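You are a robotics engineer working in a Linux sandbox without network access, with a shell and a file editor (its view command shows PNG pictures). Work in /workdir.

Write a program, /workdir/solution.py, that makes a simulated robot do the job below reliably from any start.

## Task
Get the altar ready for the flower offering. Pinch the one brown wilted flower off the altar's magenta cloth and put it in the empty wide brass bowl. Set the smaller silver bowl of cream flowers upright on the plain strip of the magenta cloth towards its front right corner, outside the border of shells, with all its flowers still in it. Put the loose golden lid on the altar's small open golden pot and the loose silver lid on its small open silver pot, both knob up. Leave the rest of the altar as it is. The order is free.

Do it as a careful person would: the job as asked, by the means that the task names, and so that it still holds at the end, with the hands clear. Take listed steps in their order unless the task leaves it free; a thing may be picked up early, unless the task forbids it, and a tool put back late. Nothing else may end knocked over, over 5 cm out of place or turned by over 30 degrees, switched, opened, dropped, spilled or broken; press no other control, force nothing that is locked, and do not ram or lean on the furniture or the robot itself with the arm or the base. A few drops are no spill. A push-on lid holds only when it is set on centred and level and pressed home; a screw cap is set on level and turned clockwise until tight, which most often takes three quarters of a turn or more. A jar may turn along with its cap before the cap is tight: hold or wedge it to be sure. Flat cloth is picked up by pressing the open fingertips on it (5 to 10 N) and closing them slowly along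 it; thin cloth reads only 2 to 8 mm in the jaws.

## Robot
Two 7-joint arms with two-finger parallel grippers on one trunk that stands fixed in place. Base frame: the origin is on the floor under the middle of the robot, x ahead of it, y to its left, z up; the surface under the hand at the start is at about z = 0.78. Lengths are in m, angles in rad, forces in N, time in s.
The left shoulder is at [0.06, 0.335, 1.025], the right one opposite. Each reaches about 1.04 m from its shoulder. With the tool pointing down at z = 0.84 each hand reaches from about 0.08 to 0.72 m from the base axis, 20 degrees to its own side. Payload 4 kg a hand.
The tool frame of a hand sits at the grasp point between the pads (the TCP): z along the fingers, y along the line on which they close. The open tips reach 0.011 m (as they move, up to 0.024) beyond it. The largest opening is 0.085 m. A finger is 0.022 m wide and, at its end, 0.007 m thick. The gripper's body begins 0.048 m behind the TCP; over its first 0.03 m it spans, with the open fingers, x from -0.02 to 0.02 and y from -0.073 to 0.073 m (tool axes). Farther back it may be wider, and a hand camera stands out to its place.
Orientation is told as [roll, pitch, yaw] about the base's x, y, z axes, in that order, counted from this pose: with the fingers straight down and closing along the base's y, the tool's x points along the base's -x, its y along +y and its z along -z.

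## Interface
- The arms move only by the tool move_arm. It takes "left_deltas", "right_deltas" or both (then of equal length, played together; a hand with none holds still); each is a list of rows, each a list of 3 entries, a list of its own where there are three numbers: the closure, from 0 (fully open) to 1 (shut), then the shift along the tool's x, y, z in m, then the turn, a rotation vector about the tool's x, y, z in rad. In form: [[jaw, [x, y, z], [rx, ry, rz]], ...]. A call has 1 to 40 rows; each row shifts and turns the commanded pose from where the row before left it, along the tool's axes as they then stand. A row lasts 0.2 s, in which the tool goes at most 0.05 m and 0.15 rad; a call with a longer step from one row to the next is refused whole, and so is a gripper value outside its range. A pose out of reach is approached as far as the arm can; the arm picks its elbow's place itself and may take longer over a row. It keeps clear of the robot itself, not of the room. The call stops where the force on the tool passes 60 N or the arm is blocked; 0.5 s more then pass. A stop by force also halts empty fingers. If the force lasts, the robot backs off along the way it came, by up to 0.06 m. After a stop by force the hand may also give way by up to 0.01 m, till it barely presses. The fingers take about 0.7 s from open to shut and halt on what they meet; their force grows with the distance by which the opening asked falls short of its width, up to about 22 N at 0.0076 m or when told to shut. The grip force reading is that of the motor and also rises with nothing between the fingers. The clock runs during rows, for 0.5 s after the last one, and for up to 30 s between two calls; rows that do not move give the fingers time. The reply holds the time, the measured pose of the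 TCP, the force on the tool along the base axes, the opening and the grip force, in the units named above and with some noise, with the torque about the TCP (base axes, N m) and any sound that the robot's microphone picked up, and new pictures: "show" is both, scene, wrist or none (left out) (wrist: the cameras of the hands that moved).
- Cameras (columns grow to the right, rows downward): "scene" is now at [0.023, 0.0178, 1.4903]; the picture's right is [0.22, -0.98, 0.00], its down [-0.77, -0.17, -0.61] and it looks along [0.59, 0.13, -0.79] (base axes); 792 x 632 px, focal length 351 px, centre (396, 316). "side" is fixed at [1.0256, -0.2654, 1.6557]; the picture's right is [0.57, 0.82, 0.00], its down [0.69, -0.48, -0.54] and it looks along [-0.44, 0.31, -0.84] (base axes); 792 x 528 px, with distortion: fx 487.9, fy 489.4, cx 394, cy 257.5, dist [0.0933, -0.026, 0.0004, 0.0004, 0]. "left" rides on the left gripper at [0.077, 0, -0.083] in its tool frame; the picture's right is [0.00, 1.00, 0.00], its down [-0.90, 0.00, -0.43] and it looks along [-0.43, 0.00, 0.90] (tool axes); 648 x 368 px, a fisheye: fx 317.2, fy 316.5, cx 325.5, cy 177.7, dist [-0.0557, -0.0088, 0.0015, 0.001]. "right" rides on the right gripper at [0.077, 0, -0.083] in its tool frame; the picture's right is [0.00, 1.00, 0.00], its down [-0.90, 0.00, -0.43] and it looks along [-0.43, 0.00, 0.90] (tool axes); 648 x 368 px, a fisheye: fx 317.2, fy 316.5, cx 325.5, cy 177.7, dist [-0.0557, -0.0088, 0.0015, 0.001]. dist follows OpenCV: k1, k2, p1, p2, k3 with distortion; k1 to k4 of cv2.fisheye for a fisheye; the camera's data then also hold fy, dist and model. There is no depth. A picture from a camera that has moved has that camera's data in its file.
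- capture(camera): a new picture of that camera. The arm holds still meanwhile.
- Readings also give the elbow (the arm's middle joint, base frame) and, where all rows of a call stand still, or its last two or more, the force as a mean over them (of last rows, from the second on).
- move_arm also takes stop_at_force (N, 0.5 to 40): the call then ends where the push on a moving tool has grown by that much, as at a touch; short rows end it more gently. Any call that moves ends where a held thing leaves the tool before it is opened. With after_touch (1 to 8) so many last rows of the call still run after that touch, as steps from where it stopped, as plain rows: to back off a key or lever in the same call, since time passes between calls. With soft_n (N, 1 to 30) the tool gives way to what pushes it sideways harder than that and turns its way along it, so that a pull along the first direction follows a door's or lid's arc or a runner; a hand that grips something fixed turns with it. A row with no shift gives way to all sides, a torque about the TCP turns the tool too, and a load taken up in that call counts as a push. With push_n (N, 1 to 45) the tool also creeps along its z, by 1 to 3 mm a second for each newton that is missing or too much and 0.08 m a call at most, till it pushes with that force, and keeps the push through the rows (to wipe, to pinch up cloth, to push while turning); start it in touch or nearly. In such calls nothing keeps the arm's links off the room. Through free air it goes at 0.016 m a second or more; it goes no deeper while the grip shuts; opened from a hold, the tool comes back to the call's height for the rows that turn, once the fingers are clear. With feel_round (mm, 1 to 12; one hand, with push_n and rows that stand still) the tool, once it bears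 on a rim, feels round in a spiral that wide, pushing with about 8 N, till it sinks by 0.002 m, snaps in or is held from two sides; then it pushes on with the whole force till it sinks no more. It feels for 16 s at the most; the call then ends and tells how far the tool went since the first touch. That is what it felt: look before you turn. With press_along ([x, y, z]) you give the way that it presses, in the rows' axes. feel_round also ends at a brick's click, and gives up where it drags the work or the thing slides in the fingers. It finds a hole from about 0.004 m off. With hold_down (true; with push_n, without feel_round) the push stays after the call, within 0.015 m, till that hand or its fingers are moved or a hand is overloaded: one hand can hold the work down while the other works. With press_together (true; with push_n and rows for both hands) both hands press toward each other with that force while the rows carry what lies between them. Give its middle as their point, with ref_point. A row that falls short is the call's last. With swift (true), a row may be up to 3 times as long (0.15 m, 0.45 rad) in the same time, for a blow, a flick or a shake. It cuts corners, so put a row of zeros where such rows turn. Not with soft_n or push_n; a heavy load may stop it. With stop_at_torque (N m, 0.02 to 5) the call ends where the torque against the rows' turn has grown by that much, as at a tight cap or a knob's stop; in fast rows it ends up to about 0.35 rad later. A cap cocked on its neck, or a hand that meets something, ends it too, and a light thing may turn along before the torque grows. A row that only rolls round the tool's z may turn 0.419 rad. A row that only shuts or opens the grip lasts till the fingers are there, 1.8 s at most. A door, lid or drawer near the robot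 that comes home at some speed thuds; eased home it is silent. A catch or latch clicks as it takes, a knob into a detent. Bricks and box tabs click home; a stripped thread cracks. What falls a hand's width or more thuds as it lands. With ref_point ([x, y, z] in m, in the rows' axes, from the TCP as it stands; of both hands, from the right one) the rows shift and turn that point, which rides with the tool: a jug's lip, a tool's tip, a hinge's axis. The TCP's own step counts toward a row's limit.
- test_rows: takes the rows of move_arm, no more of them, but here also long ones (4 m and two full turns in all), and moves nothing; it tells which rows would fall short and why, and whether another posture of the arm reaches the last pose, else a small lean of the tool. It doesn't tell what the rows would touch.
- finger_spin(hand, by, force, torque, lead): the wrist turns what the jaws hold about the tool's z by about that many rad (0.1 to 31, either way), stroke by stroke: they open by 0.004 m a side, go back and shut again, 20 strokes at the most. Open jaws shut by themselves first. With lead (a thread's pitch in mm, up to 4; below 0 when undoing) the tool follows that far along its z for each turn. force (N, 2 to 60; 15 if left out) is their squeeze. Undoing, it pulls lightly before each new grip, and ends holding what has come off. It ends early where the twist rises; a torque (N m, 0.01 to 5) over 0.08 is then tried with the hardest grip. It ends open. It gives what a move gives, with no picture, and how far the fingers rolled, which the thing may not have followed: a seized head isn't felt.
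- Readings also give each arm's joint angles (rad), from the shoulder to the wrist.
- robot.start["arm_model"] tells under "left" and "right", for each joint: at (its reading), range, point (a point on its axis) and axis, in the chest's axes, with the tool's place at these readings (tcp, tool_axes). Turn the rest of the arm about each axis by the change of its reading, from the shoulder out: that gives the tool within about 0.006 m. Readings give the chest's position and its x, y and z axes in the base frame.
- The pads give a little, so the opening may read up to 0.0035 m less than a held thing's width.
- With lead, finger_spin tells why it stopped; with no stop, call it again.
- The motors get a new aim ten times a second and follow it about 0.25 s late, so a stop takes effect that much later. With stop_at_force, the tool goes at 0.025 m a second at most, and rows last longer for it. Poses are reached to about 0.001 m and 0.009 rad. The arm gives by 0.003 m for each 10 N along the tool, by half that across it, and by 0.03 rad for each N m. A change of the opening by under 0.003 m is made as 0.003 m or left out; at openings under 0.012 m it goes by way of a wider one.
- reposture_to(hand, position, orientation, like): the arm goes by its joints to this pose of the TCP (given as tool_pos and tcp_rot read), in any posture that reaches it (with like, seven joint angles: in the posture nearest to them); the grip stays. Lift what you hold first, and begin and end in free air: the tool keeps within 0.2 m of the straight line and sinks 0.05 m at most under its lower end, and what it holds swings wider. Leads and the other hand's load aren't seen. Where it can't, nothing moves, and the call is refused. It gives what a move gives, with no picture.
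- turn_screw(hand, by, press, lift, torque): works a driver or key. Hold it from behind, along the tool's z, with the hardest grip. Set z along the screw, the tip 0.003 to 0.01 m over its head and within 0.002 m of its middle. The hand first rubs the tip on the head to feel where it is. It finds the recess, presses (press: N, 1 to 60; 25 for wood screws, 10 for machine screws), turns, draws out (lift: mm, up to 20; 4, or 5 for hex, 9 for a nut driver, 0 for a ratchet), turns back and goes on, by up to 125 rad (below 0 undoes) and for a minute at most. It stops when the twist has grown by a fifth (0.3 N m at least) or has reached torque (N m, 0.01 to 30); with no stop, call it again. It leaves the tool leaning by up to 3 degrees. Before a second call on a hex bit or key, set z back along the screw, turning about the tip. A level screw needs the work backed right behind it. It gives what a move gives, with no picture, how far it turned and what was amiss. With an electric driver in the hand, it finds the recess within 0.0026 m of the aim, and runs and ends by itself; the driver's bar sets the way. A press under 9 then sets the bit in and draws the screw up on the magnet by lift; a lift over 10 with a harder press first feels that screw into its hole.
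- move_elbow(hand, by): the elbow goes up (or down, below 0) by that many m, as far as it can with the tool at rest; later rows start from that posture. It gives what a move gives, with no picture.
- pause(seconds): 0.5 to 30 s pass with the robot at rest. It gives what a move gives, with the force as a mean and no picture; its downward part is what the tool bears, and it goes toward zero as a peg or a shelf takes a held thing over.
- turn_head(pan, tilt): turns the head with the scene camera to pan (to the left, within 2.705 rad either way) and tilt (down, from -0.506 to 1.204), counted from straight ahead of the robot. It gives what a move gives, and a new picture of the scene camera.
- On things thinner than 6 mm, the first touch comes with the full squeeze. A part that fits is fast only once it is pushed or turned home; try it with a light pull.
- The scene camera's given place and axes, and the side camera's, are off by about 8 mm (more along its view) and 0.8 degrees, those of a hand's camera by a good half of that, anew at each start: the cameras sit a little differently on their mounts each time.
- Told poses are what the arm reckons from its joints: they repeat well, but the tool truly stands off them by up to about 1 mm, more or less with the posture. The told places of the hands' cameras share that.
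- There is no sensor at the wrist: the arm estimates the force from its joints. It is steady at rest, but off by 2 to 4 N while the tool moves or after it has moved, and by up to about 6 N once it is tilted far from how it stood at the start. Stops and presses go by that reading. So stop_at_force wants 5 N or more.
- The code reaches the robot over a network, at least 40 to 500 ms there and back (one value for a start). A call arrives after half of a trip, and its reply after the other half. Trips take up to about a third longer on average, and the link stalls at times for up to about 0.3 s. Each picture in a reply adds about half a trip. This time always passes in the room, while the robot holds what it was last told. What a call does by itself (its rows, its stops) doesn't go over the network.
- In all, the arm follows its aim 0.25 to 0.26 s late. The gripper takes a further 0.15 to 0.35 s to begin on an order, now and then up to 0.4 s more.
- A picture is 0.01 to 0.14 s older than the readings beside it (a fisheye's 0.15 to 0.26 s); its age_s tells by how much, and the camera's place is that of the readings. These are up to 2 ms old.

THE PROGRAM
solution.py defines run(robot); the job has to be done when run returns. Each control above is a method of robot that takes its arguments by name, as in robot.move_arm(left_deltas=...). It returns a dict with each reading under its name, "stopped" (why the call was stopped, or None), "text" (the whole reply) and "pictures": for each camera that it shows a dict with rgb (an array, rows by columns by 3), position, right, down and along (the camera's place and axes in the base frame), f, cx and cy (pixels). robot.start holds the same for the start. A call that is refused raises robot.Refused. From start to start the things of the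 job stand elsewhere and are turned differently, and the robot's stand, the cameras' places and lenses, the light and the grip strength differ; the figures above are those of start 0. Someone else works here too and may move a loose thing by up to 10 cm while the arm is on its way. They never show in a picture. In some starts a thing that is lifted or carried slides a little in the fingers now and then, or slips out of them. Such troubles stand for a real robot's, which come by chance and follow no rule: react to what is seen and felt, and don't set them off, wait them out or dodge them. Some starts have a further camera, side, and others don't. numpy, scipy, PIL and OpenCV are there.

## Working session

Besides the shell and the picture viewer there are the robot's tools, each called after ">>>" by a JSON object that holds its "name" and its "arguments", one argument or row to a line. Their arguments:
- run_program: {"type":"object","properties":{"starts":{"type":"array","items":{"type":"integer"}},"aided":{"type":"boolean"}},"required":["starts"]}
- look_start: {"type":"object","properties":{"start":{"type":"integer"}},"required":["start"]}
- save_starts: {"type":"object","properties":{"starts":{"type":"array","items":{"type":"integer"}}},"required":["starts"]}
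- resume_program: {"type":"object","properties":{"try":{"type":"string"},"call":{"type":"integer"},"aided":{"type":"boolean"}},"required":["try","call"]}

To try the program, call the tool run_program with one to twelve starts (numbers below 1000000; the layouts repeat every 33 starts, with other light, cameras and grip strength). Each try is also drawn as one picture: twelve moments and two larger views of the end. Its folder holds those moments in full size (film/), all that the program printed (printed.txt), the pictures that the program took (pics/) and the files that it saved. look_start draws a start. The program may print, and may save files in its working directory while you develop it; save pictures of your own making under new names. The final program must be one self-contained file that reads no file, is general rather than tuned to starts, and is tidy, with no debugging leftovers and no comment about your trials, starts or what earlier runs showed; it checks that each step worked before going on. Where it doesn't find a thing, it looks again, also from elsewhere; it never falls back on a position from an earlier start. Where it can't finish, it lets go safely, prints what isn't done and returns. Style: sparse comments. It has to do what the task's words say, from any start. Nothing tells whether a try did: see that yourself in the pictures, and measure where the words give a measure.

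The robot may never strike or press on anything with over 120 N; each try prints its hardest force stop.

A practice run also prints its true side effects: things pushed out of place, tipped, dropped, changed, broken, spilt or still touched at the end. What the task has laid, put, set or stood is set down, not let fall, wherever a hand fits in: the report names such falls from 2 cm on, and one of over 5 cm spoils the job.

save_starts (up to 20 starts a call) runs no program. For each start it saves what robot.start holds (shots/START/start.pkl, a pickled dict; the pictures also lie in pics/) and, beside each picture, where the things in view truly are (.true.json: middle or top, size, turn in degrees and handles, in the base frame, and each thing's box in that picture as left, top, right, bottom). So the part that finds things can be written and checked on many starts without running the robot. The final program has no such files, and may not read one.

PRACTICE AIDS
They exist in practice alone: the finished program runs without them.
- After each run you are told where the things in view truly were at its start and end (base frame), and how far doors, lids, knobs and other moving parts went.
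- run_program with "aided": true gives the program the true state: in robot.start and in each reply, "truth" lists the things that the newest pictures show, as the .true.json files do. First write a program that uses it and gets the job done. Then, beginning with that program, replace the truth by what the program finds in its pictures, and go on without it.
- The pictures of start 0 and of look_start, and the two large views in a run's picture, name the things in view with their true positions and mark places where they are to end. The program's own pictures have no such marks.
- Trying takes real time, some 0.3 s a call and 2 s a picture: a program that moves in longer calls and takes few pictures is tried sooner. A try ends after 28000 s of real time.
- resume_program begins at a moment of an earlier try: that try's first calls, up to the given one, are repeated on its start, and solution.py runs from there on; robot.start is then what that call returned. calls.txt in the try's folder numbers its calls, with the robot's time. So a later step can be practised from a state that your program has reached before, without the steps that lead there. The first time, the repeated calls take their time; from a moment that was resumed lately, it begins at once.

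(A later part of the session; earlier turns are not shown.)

```bash
cd /workdir && wc -l src/*.py && cat src/a_head.py src/b_view.py src/c_find.py
```

```text
  100 src/a_head.py
  121 src/b_view.py
  199 src/c_find.py
   12 src/cheat.py
  170 src/d_arm.py
   21 src/drop.py
  515 src/e_job.py
   78 src/harness.py
 1216 total
"""Gets the altar ready: wilted flower into the brass bowl, flower bowl onto the cloth, lids onto their pots."""
from collections import namedtuple
from functools import partial

import cv2
import numpy as np
from scipy import ndimage
from scipy.optimize import least_squares
from scipy.signal import fftconvolve
from scipy.spatial.transform import Rotation

UP = np.array([0.0, 0.0, 1.0])
COUNTER = 0.78
CLOTH = COUNTER + 0.075
SEAT = CLOTH + 0.022
ALTAR_DEPTH = 0.365
DRAPE = 0.06

FULL_OPENING = 0.085
WRIST_TO_TCP = 0.3095
WRIST_RANGE = (0.275, 0.727)
CAMERA_IN_TOOL = np.array([0.077, 0.0, -0.083])
FINGERTIPS = np.array([-0.005, 0.0, 0.024])

# Places for a hand's camera, from the middle of the altar's front edge: x, y, height and the hand's tilt.
VIEWPOINTS = {
    "right": [(-0.03, -0.1, 0.5, 0.62), (-0.25, 0.0, 0.34, 0.45), (-0.13, 0.0, 0.34, 0.5),
              (0.06, -0.17, 0.33, 0.5), (-0.1, -0.15, 0.42, 0.4), (-0.16, 0.16, 0.34, 0.45)],
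    "left": [(0.05, 0.2, 0.47, 0.72), (-0.28, 0.24, 0.34, 0.42), (-0.15, 0.2, 0.34, 0.47),
             (-0.3, 0.42, 0.34, 0.4), (-0.3, 0.02, 0.34, 0.42), (-0.14, 0.0, 0.34, 0.47),
             (-0.02, 0.24, 0.33, 0.5), (0.2, 0.2, 0.37, 0.8)],
}

# Round things: the rim's radius and height, the whole height, the innermost clear circle, and the rise towards it.
Shape = namedtuple("Shape", "radius rim height inner slope")
SHAPES = {
    "wilted flower": Shape(0.010, 0.003, 0.006, 0.010, 0.0),
    "brass bowl": Shape(0.054, 0.043, 0.044, 0.054, 0.0),
    "flower bowl": Shape(0.0345, 0.034, 0.035, 0.0335, 0.0),
    "golden lid": Shape(0.022, 0.004, 0.0245, 0.022, 0.0),
    "silver lid": Shape(0.021, 0.004, 0.039, 0.012, 0.57),
    "golden pot": Shape(0.026, 0.025, 0.026, 0.019, 0.0),
    "silver pot": Shape(0.020, 0.025, 0.026, 0.0165, 0.0),
}
# The ranges of red and yellow tint inside a thing's rim.
TINTS = {
    "brass bowl": ((0.0, 0.55), (0.45, 1.4)),
    "flower bowl": ((-0.05, 0.3), (0.06, 0.42)),
    "golden lid": ((0.0, 0.42), (0.3, 0.82)),
    "silver lid": ((-0.12, 0.24), (-0.1, 0.29)),
    "golden pot": ((0.05, 0.55), (0.78, 1.6)),
    "silver pot": ((0.55, 1.4), (-0.3, 0.3)),
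}
LEVELS = {
    "wilted flower": (COUNTER, CLOTH),
    "brass bowl": (COUNTER,),
    "flower bowl": (COUNTER, CLOTH),
    "golden lid": (COUNTER, CLOTH, SEAT),
    "silver lid": (COUNTER, CLOTH, SEAT),
    "golden pot": (CLOTH,),
    "silver pot": (CLOTH,),
}
KNOB_RADIUS = 0.004


class Setback(Exception):
    """A step did not go as planned."""


class Slip(Setback):
    """A hand has lost its load."""


class Impasse(Setback):
    """Trying again would not help."""


def at_height(point, z):
    return np.array([point[0], point[1], z])


def apart(a, b):
    return float(np.hypot(a[0] - b[0], a[1] - b[1]))


def turn2d(angle):
    return np.array([[np.cos(angle), -np.sin(angle)], [np.sin(angle), np.cos(angle)]])


def attitude(heading, tilt):
    """Tool axes with the fingers leaning from straight down towards the heading, camera on top."""
    ch, sh, ct, st = np.cos(heading), np.sin(heading), np.cos(tilt), np.sin(tilt)
    return np.array([[ct * ch, sh, st * ch], [ct * sh, -ch, st * sh], [st, 0.0, -ct]])


def tip_length(opening):
    """How far the fingertips reach beyond the TCP."""
    return np.sqrt(0.057 ** 2 - (opening / 2 - 0.006) ** 2) - 0.0328


# ---------------------------------------------------------------- pictures

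class View:
    """A picture with its camera's geometry; a hand's picture also knows what the fingers hide."""

    def __init__(self, picture, mount=np.zeros(6), tool=None):
        axes = Rotation.from_matrix(np.column_stack([picture[k] for k in ("right", "down", "along")])).as_matrix()
        self.picture, self.tool = picture, tool
        self.rgb = picture["rgb"].astype(np.float32)
        self.position = picture["position"] + axes @ mount[:3]
        self.axes = axes @ Rotation.from_rotvec(mount[3:6]).as_matrix()
        self.focal = np.array([picture["f"], picture.get("fy", picture["f"])])
        self.centre = np.array([picture["cx"], picture["cy"]])

    def _radius(self, angle):
        if self.picture.get("model") == "fisheye":
            return angle * np.polyval([*self.picture["dist"][::-1], 1.0], angle ** 2)
        return np.tan(np.minimum(angle, 1.4))

    def project(self, points):
        local = (np.asarray(points) - self.position) @ self.axes
        off = np.hypot(local[..., 0], local[..., 1]) + 1e-12
        scale = self._radius(np.arctan2(off, local[..., 2])) / off
        return self.centre + self.focal * local[..., :2] * scale[..., None]

    def on_plane(self, pixels, z):
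        flat = (np.asarray(pixels) - self.centre) / self.focal
        off = np.linalg.norm(flat, axis=-1, keepdims=True) + 1e-12
        angles = np.linspace(0.0, 1.3, 1000)
        angle = np.interp(off, self._radius(angles), angles)
        rays = np.concatenate([flat / off * np.sin(angle), np.cos(angle)], axis=-1) @ self.axes.T
        return self.position + rays * (z - self.position[2]) / rays[..., 2:]

    def _behind_fingers(self, points):
        tcp, axes, opening = self.tool
        eye, local = (self.position - tcp) @ axes, (points - tcp) @ axes
        tip = tip_length(opening) + 0.001
        hidden = np.zeros(points.shape[:-1], bool)
        for x, front in ((0.021, -0.012), (0.012, tip), (0.0, tip), (-0.012, tip)):
            share = (eye[0] - x) / np.maximum(eye[0] - local[..., 0], 1e-6)
            y = np.abs(eye[1] + share * (local[..., 1] - eye[1]))
            z = eye[2] + share * (local[..., 2] - eye[2])
            inner = opening / 2 - 0.002 + np.minimum(z + 0.018, 0.0)
            outer = opening / 2 + 0.009 + 0.55 * (tip - z)
            hidden |= (share < 1) & (z < front) & (y > inner) & (y < outer)
        return hidden

    def sample(self, points):
        """The colours at a grid of points, and which of these are in sight."""
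        pixels = self.project(points).astype(np.float32)
        u, v = pixels[..., 0], pixels[..., 1]
        rows, columns = self.rgb.shape[:2]
        seen = (u > 1) & (u < columns - 2) & (v > 1) & (v < rows - 2)
        if self.tool is not None:
            seen &= np.linalg.norm((pixels - self.centre) / self.focal, axis=-1) < 0.97
            seen &= ~self._behind_fingers(points)
        return cv2.remap(self.rgb, u, v, cv2.INTER_CUBIC).clip(0), seen


class Plan:
    """A view redrawn to scale, as seen from above, on the level plane through a point."""

    def __init__(self, view, middle, reach, step):
        self.middle, self.step, self.half = np.asarray(middle, float), step, int(round(reach / step))
        self.points = self.place(*np.indices((2 * self.half + 1,) * 2))
        self.rgb, self.seen = view.sample(self.points)

    def place(self, row, column):
        row, column = np.asarray(row, float), np.asarray(column, float)
        return self.middle + self.step * np.stack([self.half - row, self.half - column, 0 * row], axis=-1)


def matching_spots(first, second):
    """Pairs of places in two plans that show the same patch of texture."""
    patch, play = 16, 24
    textures = []
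    for plan in (first, second):
        grey = plan.rgb.mean(axis=2)
        textures.append(cv2.GaussianBlur(grey, (0, 0), 1) - cv2.GaussianBlur(grey, (0, 0), 5))
    shared = ndimage.minimum_filter(first.seen & second.seen, 2 * patch + 5)
    span = patch + play
    pairs = []
    for i in range(span, len(shared) - span, patch):
        for j in range(span, len(shared) - span, patch):
            if not shared[i, j]:
                continue
            fit = cv2.matchTemplate(textures[1][i - span:i + span + 1, j - span:j + span + 1],
                                    textures[0][i - patch:i + patch + 1, j - patch:j + patch + 1],
                                    cv2.TM_CCOEFF_NORMED)
            _, best, _, (x, y) = cv2.minMaxLoc(fit)
            if best < 0.6 or not (0 < x < 2 * play and 0 < y < 2 * play):
                continue
            peak = fit[y - 1:y + 2, x - 1:x + 2]
            slope = np.array([peak[2, 1] - peak[0, 1], peak[1, 2] - peak[1, 0]]) / 2
            mixed = (peak[2, 0] + peak[0, 2] - peak[2, 2] - peak[0, 0]) / 4
            curve = np.array([[2 * best - peak[2, 1] - peak[0, 1], mixed], [mixed, 2 * best - peak[1, 2] - peak[1, 0]]])
            if np.linalg.eigvalsh(curve)[0] > 0.03:
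                di, dj = np.array([y, x]) - play + np.linalg.solve(curve, slope)
                pairs.append((first.place(i, j), second.place(i + di, j + dj)))
    return np.array(pairs).reshape(-1, 2, 3)


def fit_mount(views, spot):
    """The shift and turn of a hand's camera that make its views of the counter agree, or None."""
    plans = [Plan(view, spot, 0.24, 0.001) for view in views]
    links = []
    for a in range(len(views)):
        for b in range(a):
            pairs = matching_spots(plans[a], plans[b])
            links.append((a, b, views[a].project(pairs[:, 0]), views[b].project(pairs[:, 1])))

    def misfit(mount):
        moved = [View(view.picture, mount) for view in views]
        gaps = [moved[a].on_plane(pa, COUNTER) - moved[b].on_plane(pb, COUNTER) for a, b, pa, pb in links]
        return np.concatenate([np.concatenate(gaps)[:, :2].ravel() / 0.0005, mount / 0.008])

    fit = least_squares(misfit, np.zeros(6), loss="soft_l1", x_scale=0.001)
    fit = least_squares(misfit, fit.x, loss="cauchy", x_scale=0.001)
    return fit.x if np.sum(np.abs(fit.fun) < 2) > 100 else None


# ---------------------------------------------------------------- finding things

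def anywhere(points):
    return np.ones(points.shape[:-1], bool)


def tints(rgb):
    """How red and how yellow colours are, whatever their brightness."""
    red, green, blue = np.moveaxis(np.log(rgb + 12), -1, 0)
    return red - green, green - blue


def is_cloth(rgb):
    red, yellow = tints(rgb)
    return (red > 0.55) & (yellow < -0.2)


def roundness(plan, radius):
    """For each place on a plan, how much of a circle round it runs along edges."""
    shades = np.log(cv2.GaussianBlur(plan.rgb, (0, 0), 0.8) + 20)
    slopes = cv2.Sobel(shades, -1, 1, 0) + 1j * cv2.Sobel(shades, -1, 0, 1)
    edges = (slopes ** 2).sum(axis=2) + 6 * (slopes[..., 0] - slopes[..., 2]) ** 2
    seen = ndimage.minimum_filter(plan.seen, 3)
    edges *= seen / (np.abs(edges) + 0.05)
    span = np.arange(-int(radius / plan.step) - 3, int(radius / plan.step) + 4)
    around = span[None, :] + 1j * span[:, None]
    ring = np.exp(-(np.abs(around) - radius / plan.step) ** 2)
    ring /= ring.sum()
    along = fftconvolve(edges, ring * np.exp(-2j * np.angle(around)), "same").real
    return along / np.maximum(fftconvolve(seen, ring, "same"), 0.7)


def unroll(view, foot, radii, heights):
    """The colours on circles about an upright axis, by angle and circle, and which are in sight."""
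    angles = np.linspace(0, 2 * np.pi, 72, endpoint=False)[:, None]
    circles = np.broadcast_arrays(radii * np.cos(angles), radii * np.sin(angles), heights)
    return view.sample(foot + np.stack(circles, axis=-1))


def symmetry(view, name, foot):
    """How sharply the circles of a round thing line up about this foot."""
    shape = SHAPES[name]
    radii = np.arange(shape.inner - 0.003, shape.radius + 0.003, 0.0005)
    rgb, seen = unroll(view, foot, radii, shape.rim + shape.slope * np.maximum(shape.radius - radii, 0))
    steps = np.diff(np.log(rgb + 20), axis=1) * (seen[:, 1:] & seen[:, :-1])[..., None]
    return np.sum(np.mean(steps, axis=0) ** 2) + 4 * np.sum(np.mean(steps[..., 0] - steps[..., 2], axis=0) ** 2)


def best_near(point, merit, steps=(0.001, 0.0004, 0.00015)):
    """The place of greatest merit on the level round a point."""
    for step, span in zip(steps, (range(-3, 4), range(-1, 2), range(-1, 2))):
        point = max((point + step * np.array([i, j, 0.0]) for i in span for j in span), key=merit)
    return point


def knob_darkness(view, knob):
    """How much darker a ball at this place is than what is seen round it."""
    across = np.linalg.svd((knob - view.position)[None])[2][1:]
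    angles = np.linspace(0, 2 * np.pi, 24, endpoint=False)
    spokes = np.column_stack([np.cos(angles), np.sin(angles)]) @ across
    rgb, _ = view.sample(knob + KNOB_RADIUS * np.array([0.6, 0.8, 1.2, 1.4])[:, None, None] * spokes)
    shades = np.log(rgb + 20).mean(axis=2)
    return float(np.mean(np.minimum(shades[2:].mean(axis=0) - shades[:2].mean(axis=0), 0.4)))


def find_round(view, name, middle, reach, allowed=anywhere, least=0.6):
    """The merit and the foot of the likeliest sighting of a round thing that stands on this level, or None."""
    shape = SHAPES[name]
    radius = shape.inner if name.endswith("pot") else shape.radius
    plan = Plan(view, middle + shape.rim * UP, reach + shape.radius, 0.001 if radius < 0.03 else 0.0015)
    score = roundness(plan, radius) * allowed(plan.points)
    score *= np.linalg.norm(plan.points - plan.middle, axis=-1) < reach
    sightings = []
    for row, column in np.argwhere((score == ndimage.maximum_filter(score, 15)) & (score > least - 0.2)):
        foot, merit = at_height(plan.points[row, column], middle[2]), score[row, column]
        inside, seen_inside = unroll(view, foot, np.linspace(0.2, 0.85, 8) * radius, shape.rim)
        around, seen_around = unroll(view, foot, shape.radius + np.array([0.005, 0.008, 0.011]), shape.rim)
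        if min(seen_inside.mean(), seen_around.mean()) < 0.4:
            continue
        colour = tints(np.median(inside[seen_inside], axis=0))
        if tints(np.median(around[seen_around], axis=0))[1] > 0.45:
            continue
        if not all(low < tint < high for tint, (low, high) in zip(colour, TINTS[name])):
            continue
        foot = best_near(foot, lambda place: symmetry(view, name, place))
        if name == "silver lid":
            merit += knob_darkness(view, find_knob(view, foot)) - 0.28
        if merit > least:
            sightings.append((merit, foot))
    return max(sightings, key=lambda sighting: sighting[0], default=None)


def find_knob(view, foot):
    """Where the silver lid's dark ball is."""
    return best_near(foot + (SHAPES["silver lid"].height - KNOB_RADIUS) * UP, lambda knob: knob_darkness(view, knob))


def held_foot(view, name, foot):
    """Where the foot of a held thing is in the tool's axes, going by the part of its rim that shows."""
    tcp, axes, _ = view.tool
    across = np.linspace(-2.0, 2.0, 9)
    weights = across * np.exp(-across ** 2)

    def contrast(place):
        rgb, seen = unroll(view, place, SHAPES[name].radius + 0.0003 + 0.001 * across, SHAPES[name].rim)
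        spokes = rgb[seen.all(axis=1)]
        return np.sum(tints(spokes)[0] @ weights) / max(len(spokes), 16)

    place = best_near(best_near(tcp + axes @ foot, contrast, (0.002,)), contrast)
    return axes.T @ (place - tcp) if contrast(place) > 0.25 else foot


def find_flower(view, middle, reach, allowed):
    """The merit and the place of the likeliest lone brown patch of a flower's size on the cloth, or None."""
    plan = Plan(view, middle + SHAPES["wilted flower"].rim * UP, reach + 0.02, 0.001)
    yellow = tints(cv2.GaussianBlur(plan.rgb, (0, 0), 0.7))[1]
    distance = np.hypot(*np.mgrid[-15:16, -15:16])
    around = cv2.dilate(cv2.GaussianBlur(yellow, (0, 0), 1.5), ((distance > 13.5) & (distance < 15)).astype(np.uint8))
    score = cv2.filter2D(yellow, -1, (distance < 9) / np.sum(distance < 9)) - around
    score *= ndimage.minimum_filter(plan.seen, 21) & allowed(plan.points)
    row, column = np.unravel_index(np.argmax(score), score.shape)
    if score[row, column] < 0.12:
        return None
    close = np.linalg.norm(plan.points - plan.points[row, column], axis=-1) < 0.0135
    petals = close & (yellow > around[row, column] + score[row, column])
    (x, y), _ = cv2.minEnclosingCircle(np.float32(1000 * plan.points[petals][:, :2]))
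    return score[row, column], np.array([x / 1000, y / 1000, middle[2]])


def find_petals(view, middle, reach, allowed=anywhere, least=0.26):
    """The merit and the place of the plainest star of six brown petals on this level, or None."""
    plan = Plan(view, middle + SHAPES["wilted flower"].rim * UP, reach + 0.008, 0.0008)
    shades = np.log(plan.rgb + 20)
    shades = np.dstack([shades, shades[..., 0] - shades[..., 2]])
    around = plan.step * (np.arange(-10, 11) + 1j * np.arange(-10, 11)[:, None])
    ring = (np.abs(around) > 0.005) & (np.abs(around) < 0.0081)

    def mean(values, weights):
        return fftconvolve(values, weights[..., None] / np.abs(weights).sum(), "same", axes=(0, 1))

    sixfold = 2 * np.sum(np.abs(mean(shades, ring * np.exp(6j * np.angle(around)))) ** 2, axis=-1)
    score = sixfold / (np.sum(mean(shades ** 2, ring) - mean(shades, ring) ** 2, axis=-1) + 0.006)
    score *= mean(shades[..., 3:], np.abs(around) < 0.004)[..., 0] > 0.22
    score *= ndimage.minimum_filter(plan.seen, 13, mode="constant") & allowed(plan.points)
    score *= np.linalg.norm(plan.points - plan.middle, axis=-1) < reach
    best = np.unravel_index(np.argmax(score), score.shape)
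    return (score[best], at_height(plan.points[best], middle[2])) if score[best] > least else None


def find_altar(view):
    """The altar's top as a block, from the outline of its cloth, or None."""
    plan = Plan(view, [0.85, 0.0, CLOTH], 0.55, 0.002)
    cloth = is_cloth(cv2.GaussianBlur(plan.rgb, (0, 0), 1)) & plan.seen
    labels, _ = ndimage.label(ndimage.binary_opening(cloth, iterations=2))
    sizes = np.bincount(labels.ravel())[1:]
    if sizes.max(initial=0) * plan.step ** 2 < 0.03:
        return None
    cloth = labels == 1 + np.argmax(sizes)
    down, right = np.gradient(ndimage.gaussian_filter(cloth.astype(float), 4))
    yaw = np.angle(np.sum((down + 1j * right) ** 4)) / 4
    x, y = (plan.points[cloth][:, :2] @ turn2d(yaw)).T

    def edge(values, along):
        lines = np.round((along - along.min()) / 0.01).astype(int)
        return np.percentile(ndimage.maximum(values, lines, np.unique(lines)), 60)

    front, left, right = -edge(-x, y), edge(y, x), -edge(-y, x)
    front += DRAPE * max(front - view.position[0], 0.0) / (view.position[2] - CLOTH)
    if left - right < 0.4:
        return None
    return Block((0.0, 0.0), CLOTH, yaw=yaw).beside((front, front + ALTAR_DEPTH), (right, left), CLOTH)


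def find_border(view, altar, known):
    """The square of shells, and whatever stands on the plain strips beside it but the known things, as blocks."""
    step, (deep, wide) = 0.002, altar.half
    xs, ys = np.arange(0.004 - deep, deep - 0.02, step), np.arange(0.008 - wide, wide - 0.008, step)
    points = np.array([[altar.place(x, y, CLOTH + 0.003) for y in ys] for x in xs])
    rgb, seen = view.sample(points)
    covered = ~is_cloth(rgb) & seen

    def span(values, shares):
        labels, _ = ndimage.label(ndimage.binary_closing(shares > 0.45, iterations=3))
        run = values[labels == 1 + np.argmax(np.bincount(labels, minlength=2)[1:])]
        if len(run) * step < 0.2:
            raise Setback("the border of shells is not in sight")
        return run[0] - 0.004, run[-1] + 0.004

    right, left = span(ys, covered.sum(axis=0) / np.maximum(seen.sum(axis=0), 1))
    front, _ = span(xs, covered[:, (ys > right) & (ys < left)].mean(axis=1))
    covered[:, (ys > right - 0.004) & (ys < left + 0.004)] = False
    for block in known:
        covered &= block.distance(points) > 0.006
    labels, _ = ndimage.label(ndimage.binary_opening(covered, iterations=6))
    ornaments = [altar.beside(xs[rows][[0, -1]], ys[columns][[0, -1]], CLOTH + 0.072)
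                 for rows, columns in ndimage.find_objects(labels)]
    return altar.beside((front, deep), (right, left), CLOTH + 0.012), ornaments
```

```bash
cd /workdir && cat src/d_arm.py; cat dev/build.sh; cat dev/lg.sh; cat dev/ed.py; cat dev/ds.py
```

```text
# ---------------------------------------------------------------- arms

class Block:
    """An upright obstacle: a rectangle on the plan, grown by a radius, up to a height."""

    def __init__(self, middle, top, radius=0.0, half=(0.0, 0.0), yaw=0.0):
        self.middle, self.top, self.radius = np.array(middle[:2], float), top, radius
        self.half, self.yaw = np.array(half, float), yaw

    def local(self, points):
        return (np.asarray(points)[..., :2] - self.middle) @ turn2d(self.yaw)

    def place(self, x, y, z):
        return at_height(self.middle + turn2d(self.yaw) @ [x, y], z)

    def beside(self, xs, ys, top):
        """A block that spans these ranges along this one's axes."""
        return Block(self.place(np.mean(xs), np.mean(ys), 0.0), top, 0.0, (np.ptp(xs) / 2, np.ptp(ys) / 2), self.yaw)

    def distance(self, points):
        return np.linalg.norm(np.maximum(np.abs(self.local(points)) - self.half, 0.0), axis=-1) - self.radius


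def outside(points, blocks, margin=0.0):
    return np.all([block.distance(points) > margin for block in blocks], axis=0)


def hand_balls(tcp, axes, opening):
    """Centres and radii of balls that enclose the fingers, the camera and the wrist."""
    balls = [(0, 0, -0.11, 0.048), (-0.05, 0, -0.11, 0.024), (0.085, 0, -0.095, 0.028), (0, 0, -0.055, 0.02),
             (0, 0, -0.18, 0.05), (0, 0, -0.25, 0.05), (0, 0, -WRIST_TO_TCP, 0.06)]
    for side in (-1, 1):
        balls += [(0, side * opening / 2, tip_length(opening) - 0.01, 0.012),
                  (0, side * (opening / 2 + 0.01), -0.018, 0.016),
                  (0, side * 0.05, -0.065, 0.023), (0.055, side * 0.025, -0.15, 0.03)]
    balls = np.array(balls)
    return tcp + balls[:, :3] @ axes.T, balls[:, 3]


def clearance(tcp, axes, opening, blocks):
    centres, radii = hand_balls(tcp, axes, opening)
    gaps = [np.hypot(np.maximum(block.distance(centres), 0), np.maximum(centres[:, 2] - block.top, 0)) - radii
            for block in blocks]
    return float(np.min(gaps, initial=1.0))


def between(start, end, share):
    """The pose that share of the way from one pose to another."""
    turn = Rotation.from_matrix(start[1].T @ end[1]).as_rotvec()
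    return start[0] + share * (end[0] - start[0]), start[1] @ Rotation.from_rotvec(share * turn).as_matrix()


def angle_between(a, b):
    return float(Rotation.from_matrix(a.T @ b).magnitude())


# What a hand carries: its name, its foot in the tool's axes, and the pose in which it was taken up.
Load = namedtuple("Load", "name foot origin")


class Arm:
    def __init__(self, robot, hand):
        self.robot, self.hand = robot, hand
        self.side = 1 if hand == "left" else -1
        self.shoulder = np.add(robot.start["chest position"], robot.start["arm_model"][hand]["point"][1])
        self.mount = np.zeros(6)
        self.width = FULL_OPENING
        self.load = None
        self.halted = False
        self._note(robot.start)
        self.aim = (self.tcp, self.axes)

    def _note(self, reply):
        self.tcp = np.array(reply[f"{self.hand}_tool_pos"])
        self.axes = Rotation.from_euler("xyz", reply[f"{self.hand}_tcp_rot"]).as_matrix() @ np.diag([-1.0, 1.0, -1.0])
        self.joints = np.array(reply[f"{self.hand}_joint angles"])
        self.elbow = np.array(reply[f"{self.hand}_elbow"])
        self.opening = reply[f"{self.hand}_opening"]
        self.squeeze = reply[f"{self.hand}_grip_force"]

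    def bearing(self, point):
        return float(np.arctan2(point[1] - self.shoulder[1], point[0] - self.shoulder[0]))

    def stretch(self, tcp, axes):
        return float(np.linalg.norm(tcp - WRIST_TO_TCP * axes[:, 2] - self.shoulder))

    def reaches(self, tcp, axes):
        return WRIST_RANGE[0] < self.stretch(tcp, axes) < WRIST_RANGE[1]

    def holds(self):
        return self.squeeze > 0.6 and self.opening > 0.003

    def _play(self, poses, **options):
        """Runs through poses, one to a row; tells whether the last was reached."""
        for first in range(0, len(poses), 40):
            rows = []
            for tcp, axes in poses[first:first + 40]:
                shift = self.aim[1].T @ (tcp - self.aim[0])
                turn = Rotation.from_matrix(self.aim[1].T @ axes).as_rotvec()
                rows.append([float(1 - self.width / FULL_OPENING), shift.tolist(), turn.tolist()])
                self.aim = (tcp, axes)
            reply = self.robot.move_arm(**{f"{self.hand}_deltas": rows}, **options)
            self._note(reply)
            short = np.linalg.norm(self.tcp - self.aim[0]) > 0.006 or angle_between(self.axes, self.aim[1]) > 0.04
            self.halted = bool(reply["stopped"] or short)
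            if self.halted:
                self.aim = (self.tcp, self.axes)
                return False
        return True

    def follow(self, poses, speed=0.2):
        """Goes through poses, starting and ending gently."""
        poses = [self.aim, *poses]
        costs = [max(np.linalg.norm(b[0] - a[0]) / (0.2 * speed), angle_between(a[1], b[1]) / 0.14, 1e-6)
                 for a, b in zip(poses, poses[1:])]
        marks = np.concatenate([[0.0], np.cumsum(costs)])
        count = int(np.ceil(marks[-1])) + 2
        pace = np.minimum(np.minimum(np.arange(1, count + 1), np.arange(count, 0, -1)), 3)
        rows = []
        for mark in np.cumsum(pace) / pace.sum() * marks[-1]:
            leg = min(np.searchsorted(marks, mark) - 1, len(costs) - 1)
            rows.append(between(poses[leg], poses[leg + 1], (mark - marks[leg]) / costs[leg]))
        return self._play(rows)

    def move(self, tcp, axes=None, speed=0.2):
        return self.follow([(np.asarray(tcp, float), self.aim[1] if axes is None else axes)], speed)

    def shift(self, by, speed=0.1):
        return self.move(self.aim[0] + by, speed=speed)

    def feel(self, tcp, step=0.004, force=6.0):
        """Goes straight and slowly to a place; tells whether something was touched on the way."""
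        axes = self.aim[1]
        count = max(int(np.ceil(np.linalg.norm(tcp - self.aim[0]) / step)), 1)
        rows = [between(self.aim, (tcp, axes), (i + 1) / count) for i in range(count)]
        return not self._play(rows, stop_at_force=force)

    def grip(self, width):
        self.width = width
        self._play([self.aim] * 3)

    def rest(self):
        self._note(self.robot.pause(seconds=0.5))
        self.aim = (self.tcp, self.axes)

    def steady_squeeze(self):
        readings = []
        for _ in range(3):
            self.rest()
            readings.append(self.squeeze)
        return float(np.mean(readings))

    def hover(self, height):
        """Brings the TCP to a height more closely than one move does."""
        for _ in range(5):
            if abs(height - self.tcp[2]) > 0.0004:
                self.shift((height - self.tcp[2]) * UP)

    def mind_elbow(self):
        """Raises the elbow again if it has swung in towards the head."""
        heading = self.bearing(self.tcp - WRIST_TO_TCP * self.axes[:, 2])
        if self.side * ((self.elbow - self.shoulder)[:2] @ turn2d(heading))[1] < -0.13:
            self._note(self.robot.move_elbow(hand=self.hand, by=0.2))

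    def look(self):
        self.rest()
        picture = self.robot.capture(camera=self.hand)["pictures"][self.hand]
        return View(picture, self.mount, (self.tcp, self.axes, self.opening))


#!/bin/bash
cd /workdir; cat src/a_head.py src/b_view.py src/c_find.py src/d_arm.py src/e_job.py "$@" > solution.py; python3 -c "import solution"
#!/bin/bash
# usage: lg.sh run from to : compact log lines between two call numbers
awk -v a=$2 -v b=$3 '/^[0-9]/{n=$1} n>=a&&n<=b' runs/$1/log.txt | sed -e 's/stopped in row \([0-9]*\) ([a-z]* hand): the force on the tool changed.*/TOUCH \1/' -e 's/ jasmine//;s/ turmeric//;s/ kumkum//;s/follow<//;s/, / /g' | { if [ -z "$4" ]; then sed 's/ q \[[^]]*\]//'; else cat; fi; }
def sub(f,a,b):
    s=open(f).read(); assert s.count(a)==1,(f,a,s.count(a)); open(f,'w').write(s.replace(a,b))
def cut(f,a,b,new):
    s=open(f).read(); i=s.index(a); j=s.index(b,i) if b else len(s); open(f,'w').write(s[:i]+new+s[j:])
A,B,C,D,E,H=['/workdir/src/%s.py'%n for n in ('a_head','b_view','c_find','d_arm','e_job','harness')]
import sys,glob,pickle,os,numpy as np,cv2
sys.path.insert(0,'/workdir/dev')
from mont import mont
for _f in ('a_head','b_view','c_find','d_arm'):
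    if os.path.exists(f'/workdir/src/{_f}.py'): exec(compile(open(f'/workdir/src/{_f}.py').read(),_f,'exec'))
NAMES = {"wilted flower": "wilted jasmine flower", "brass bowl": "brass offering bowl", "flower bowl": "small flower bowl",
          "golden lid": "golden turmeric pot lid", "silver lid": "silver kumkum pot lid",
          "golden pot": "golden turmeric pot", "silver pot": "silver kumkum pot"}
def views(pattern,test=lambda d:True):
    for run in sorted(sum([glob.glob('/workdir/runs/'+p) for p in pattern.split()],[])):
        final={}
        files=sorted(glob.glob(run+'/v*.pkl'))
        for f in files:
            d=pickle.load(open(f,'rb'))
            if not test(d): continue
            v=View(d['picture'],d['mount'],d['tool']); v.d=d; v.tag=run.split('/')[-1].replace('_start','s')+f[-8:-4]
            v.true={k:t for k,n in NAMES.items() for t in (d['truth'] or []) if t['name']==n}
            yield v
def foot(t): return at_height(t['centre'],t['foot_top_z'][0])
def bgr(rgb): return np.ascontiguousarray(np.clip(rgb,0,255).astype(np.uint8)[:,:,::-1])
```

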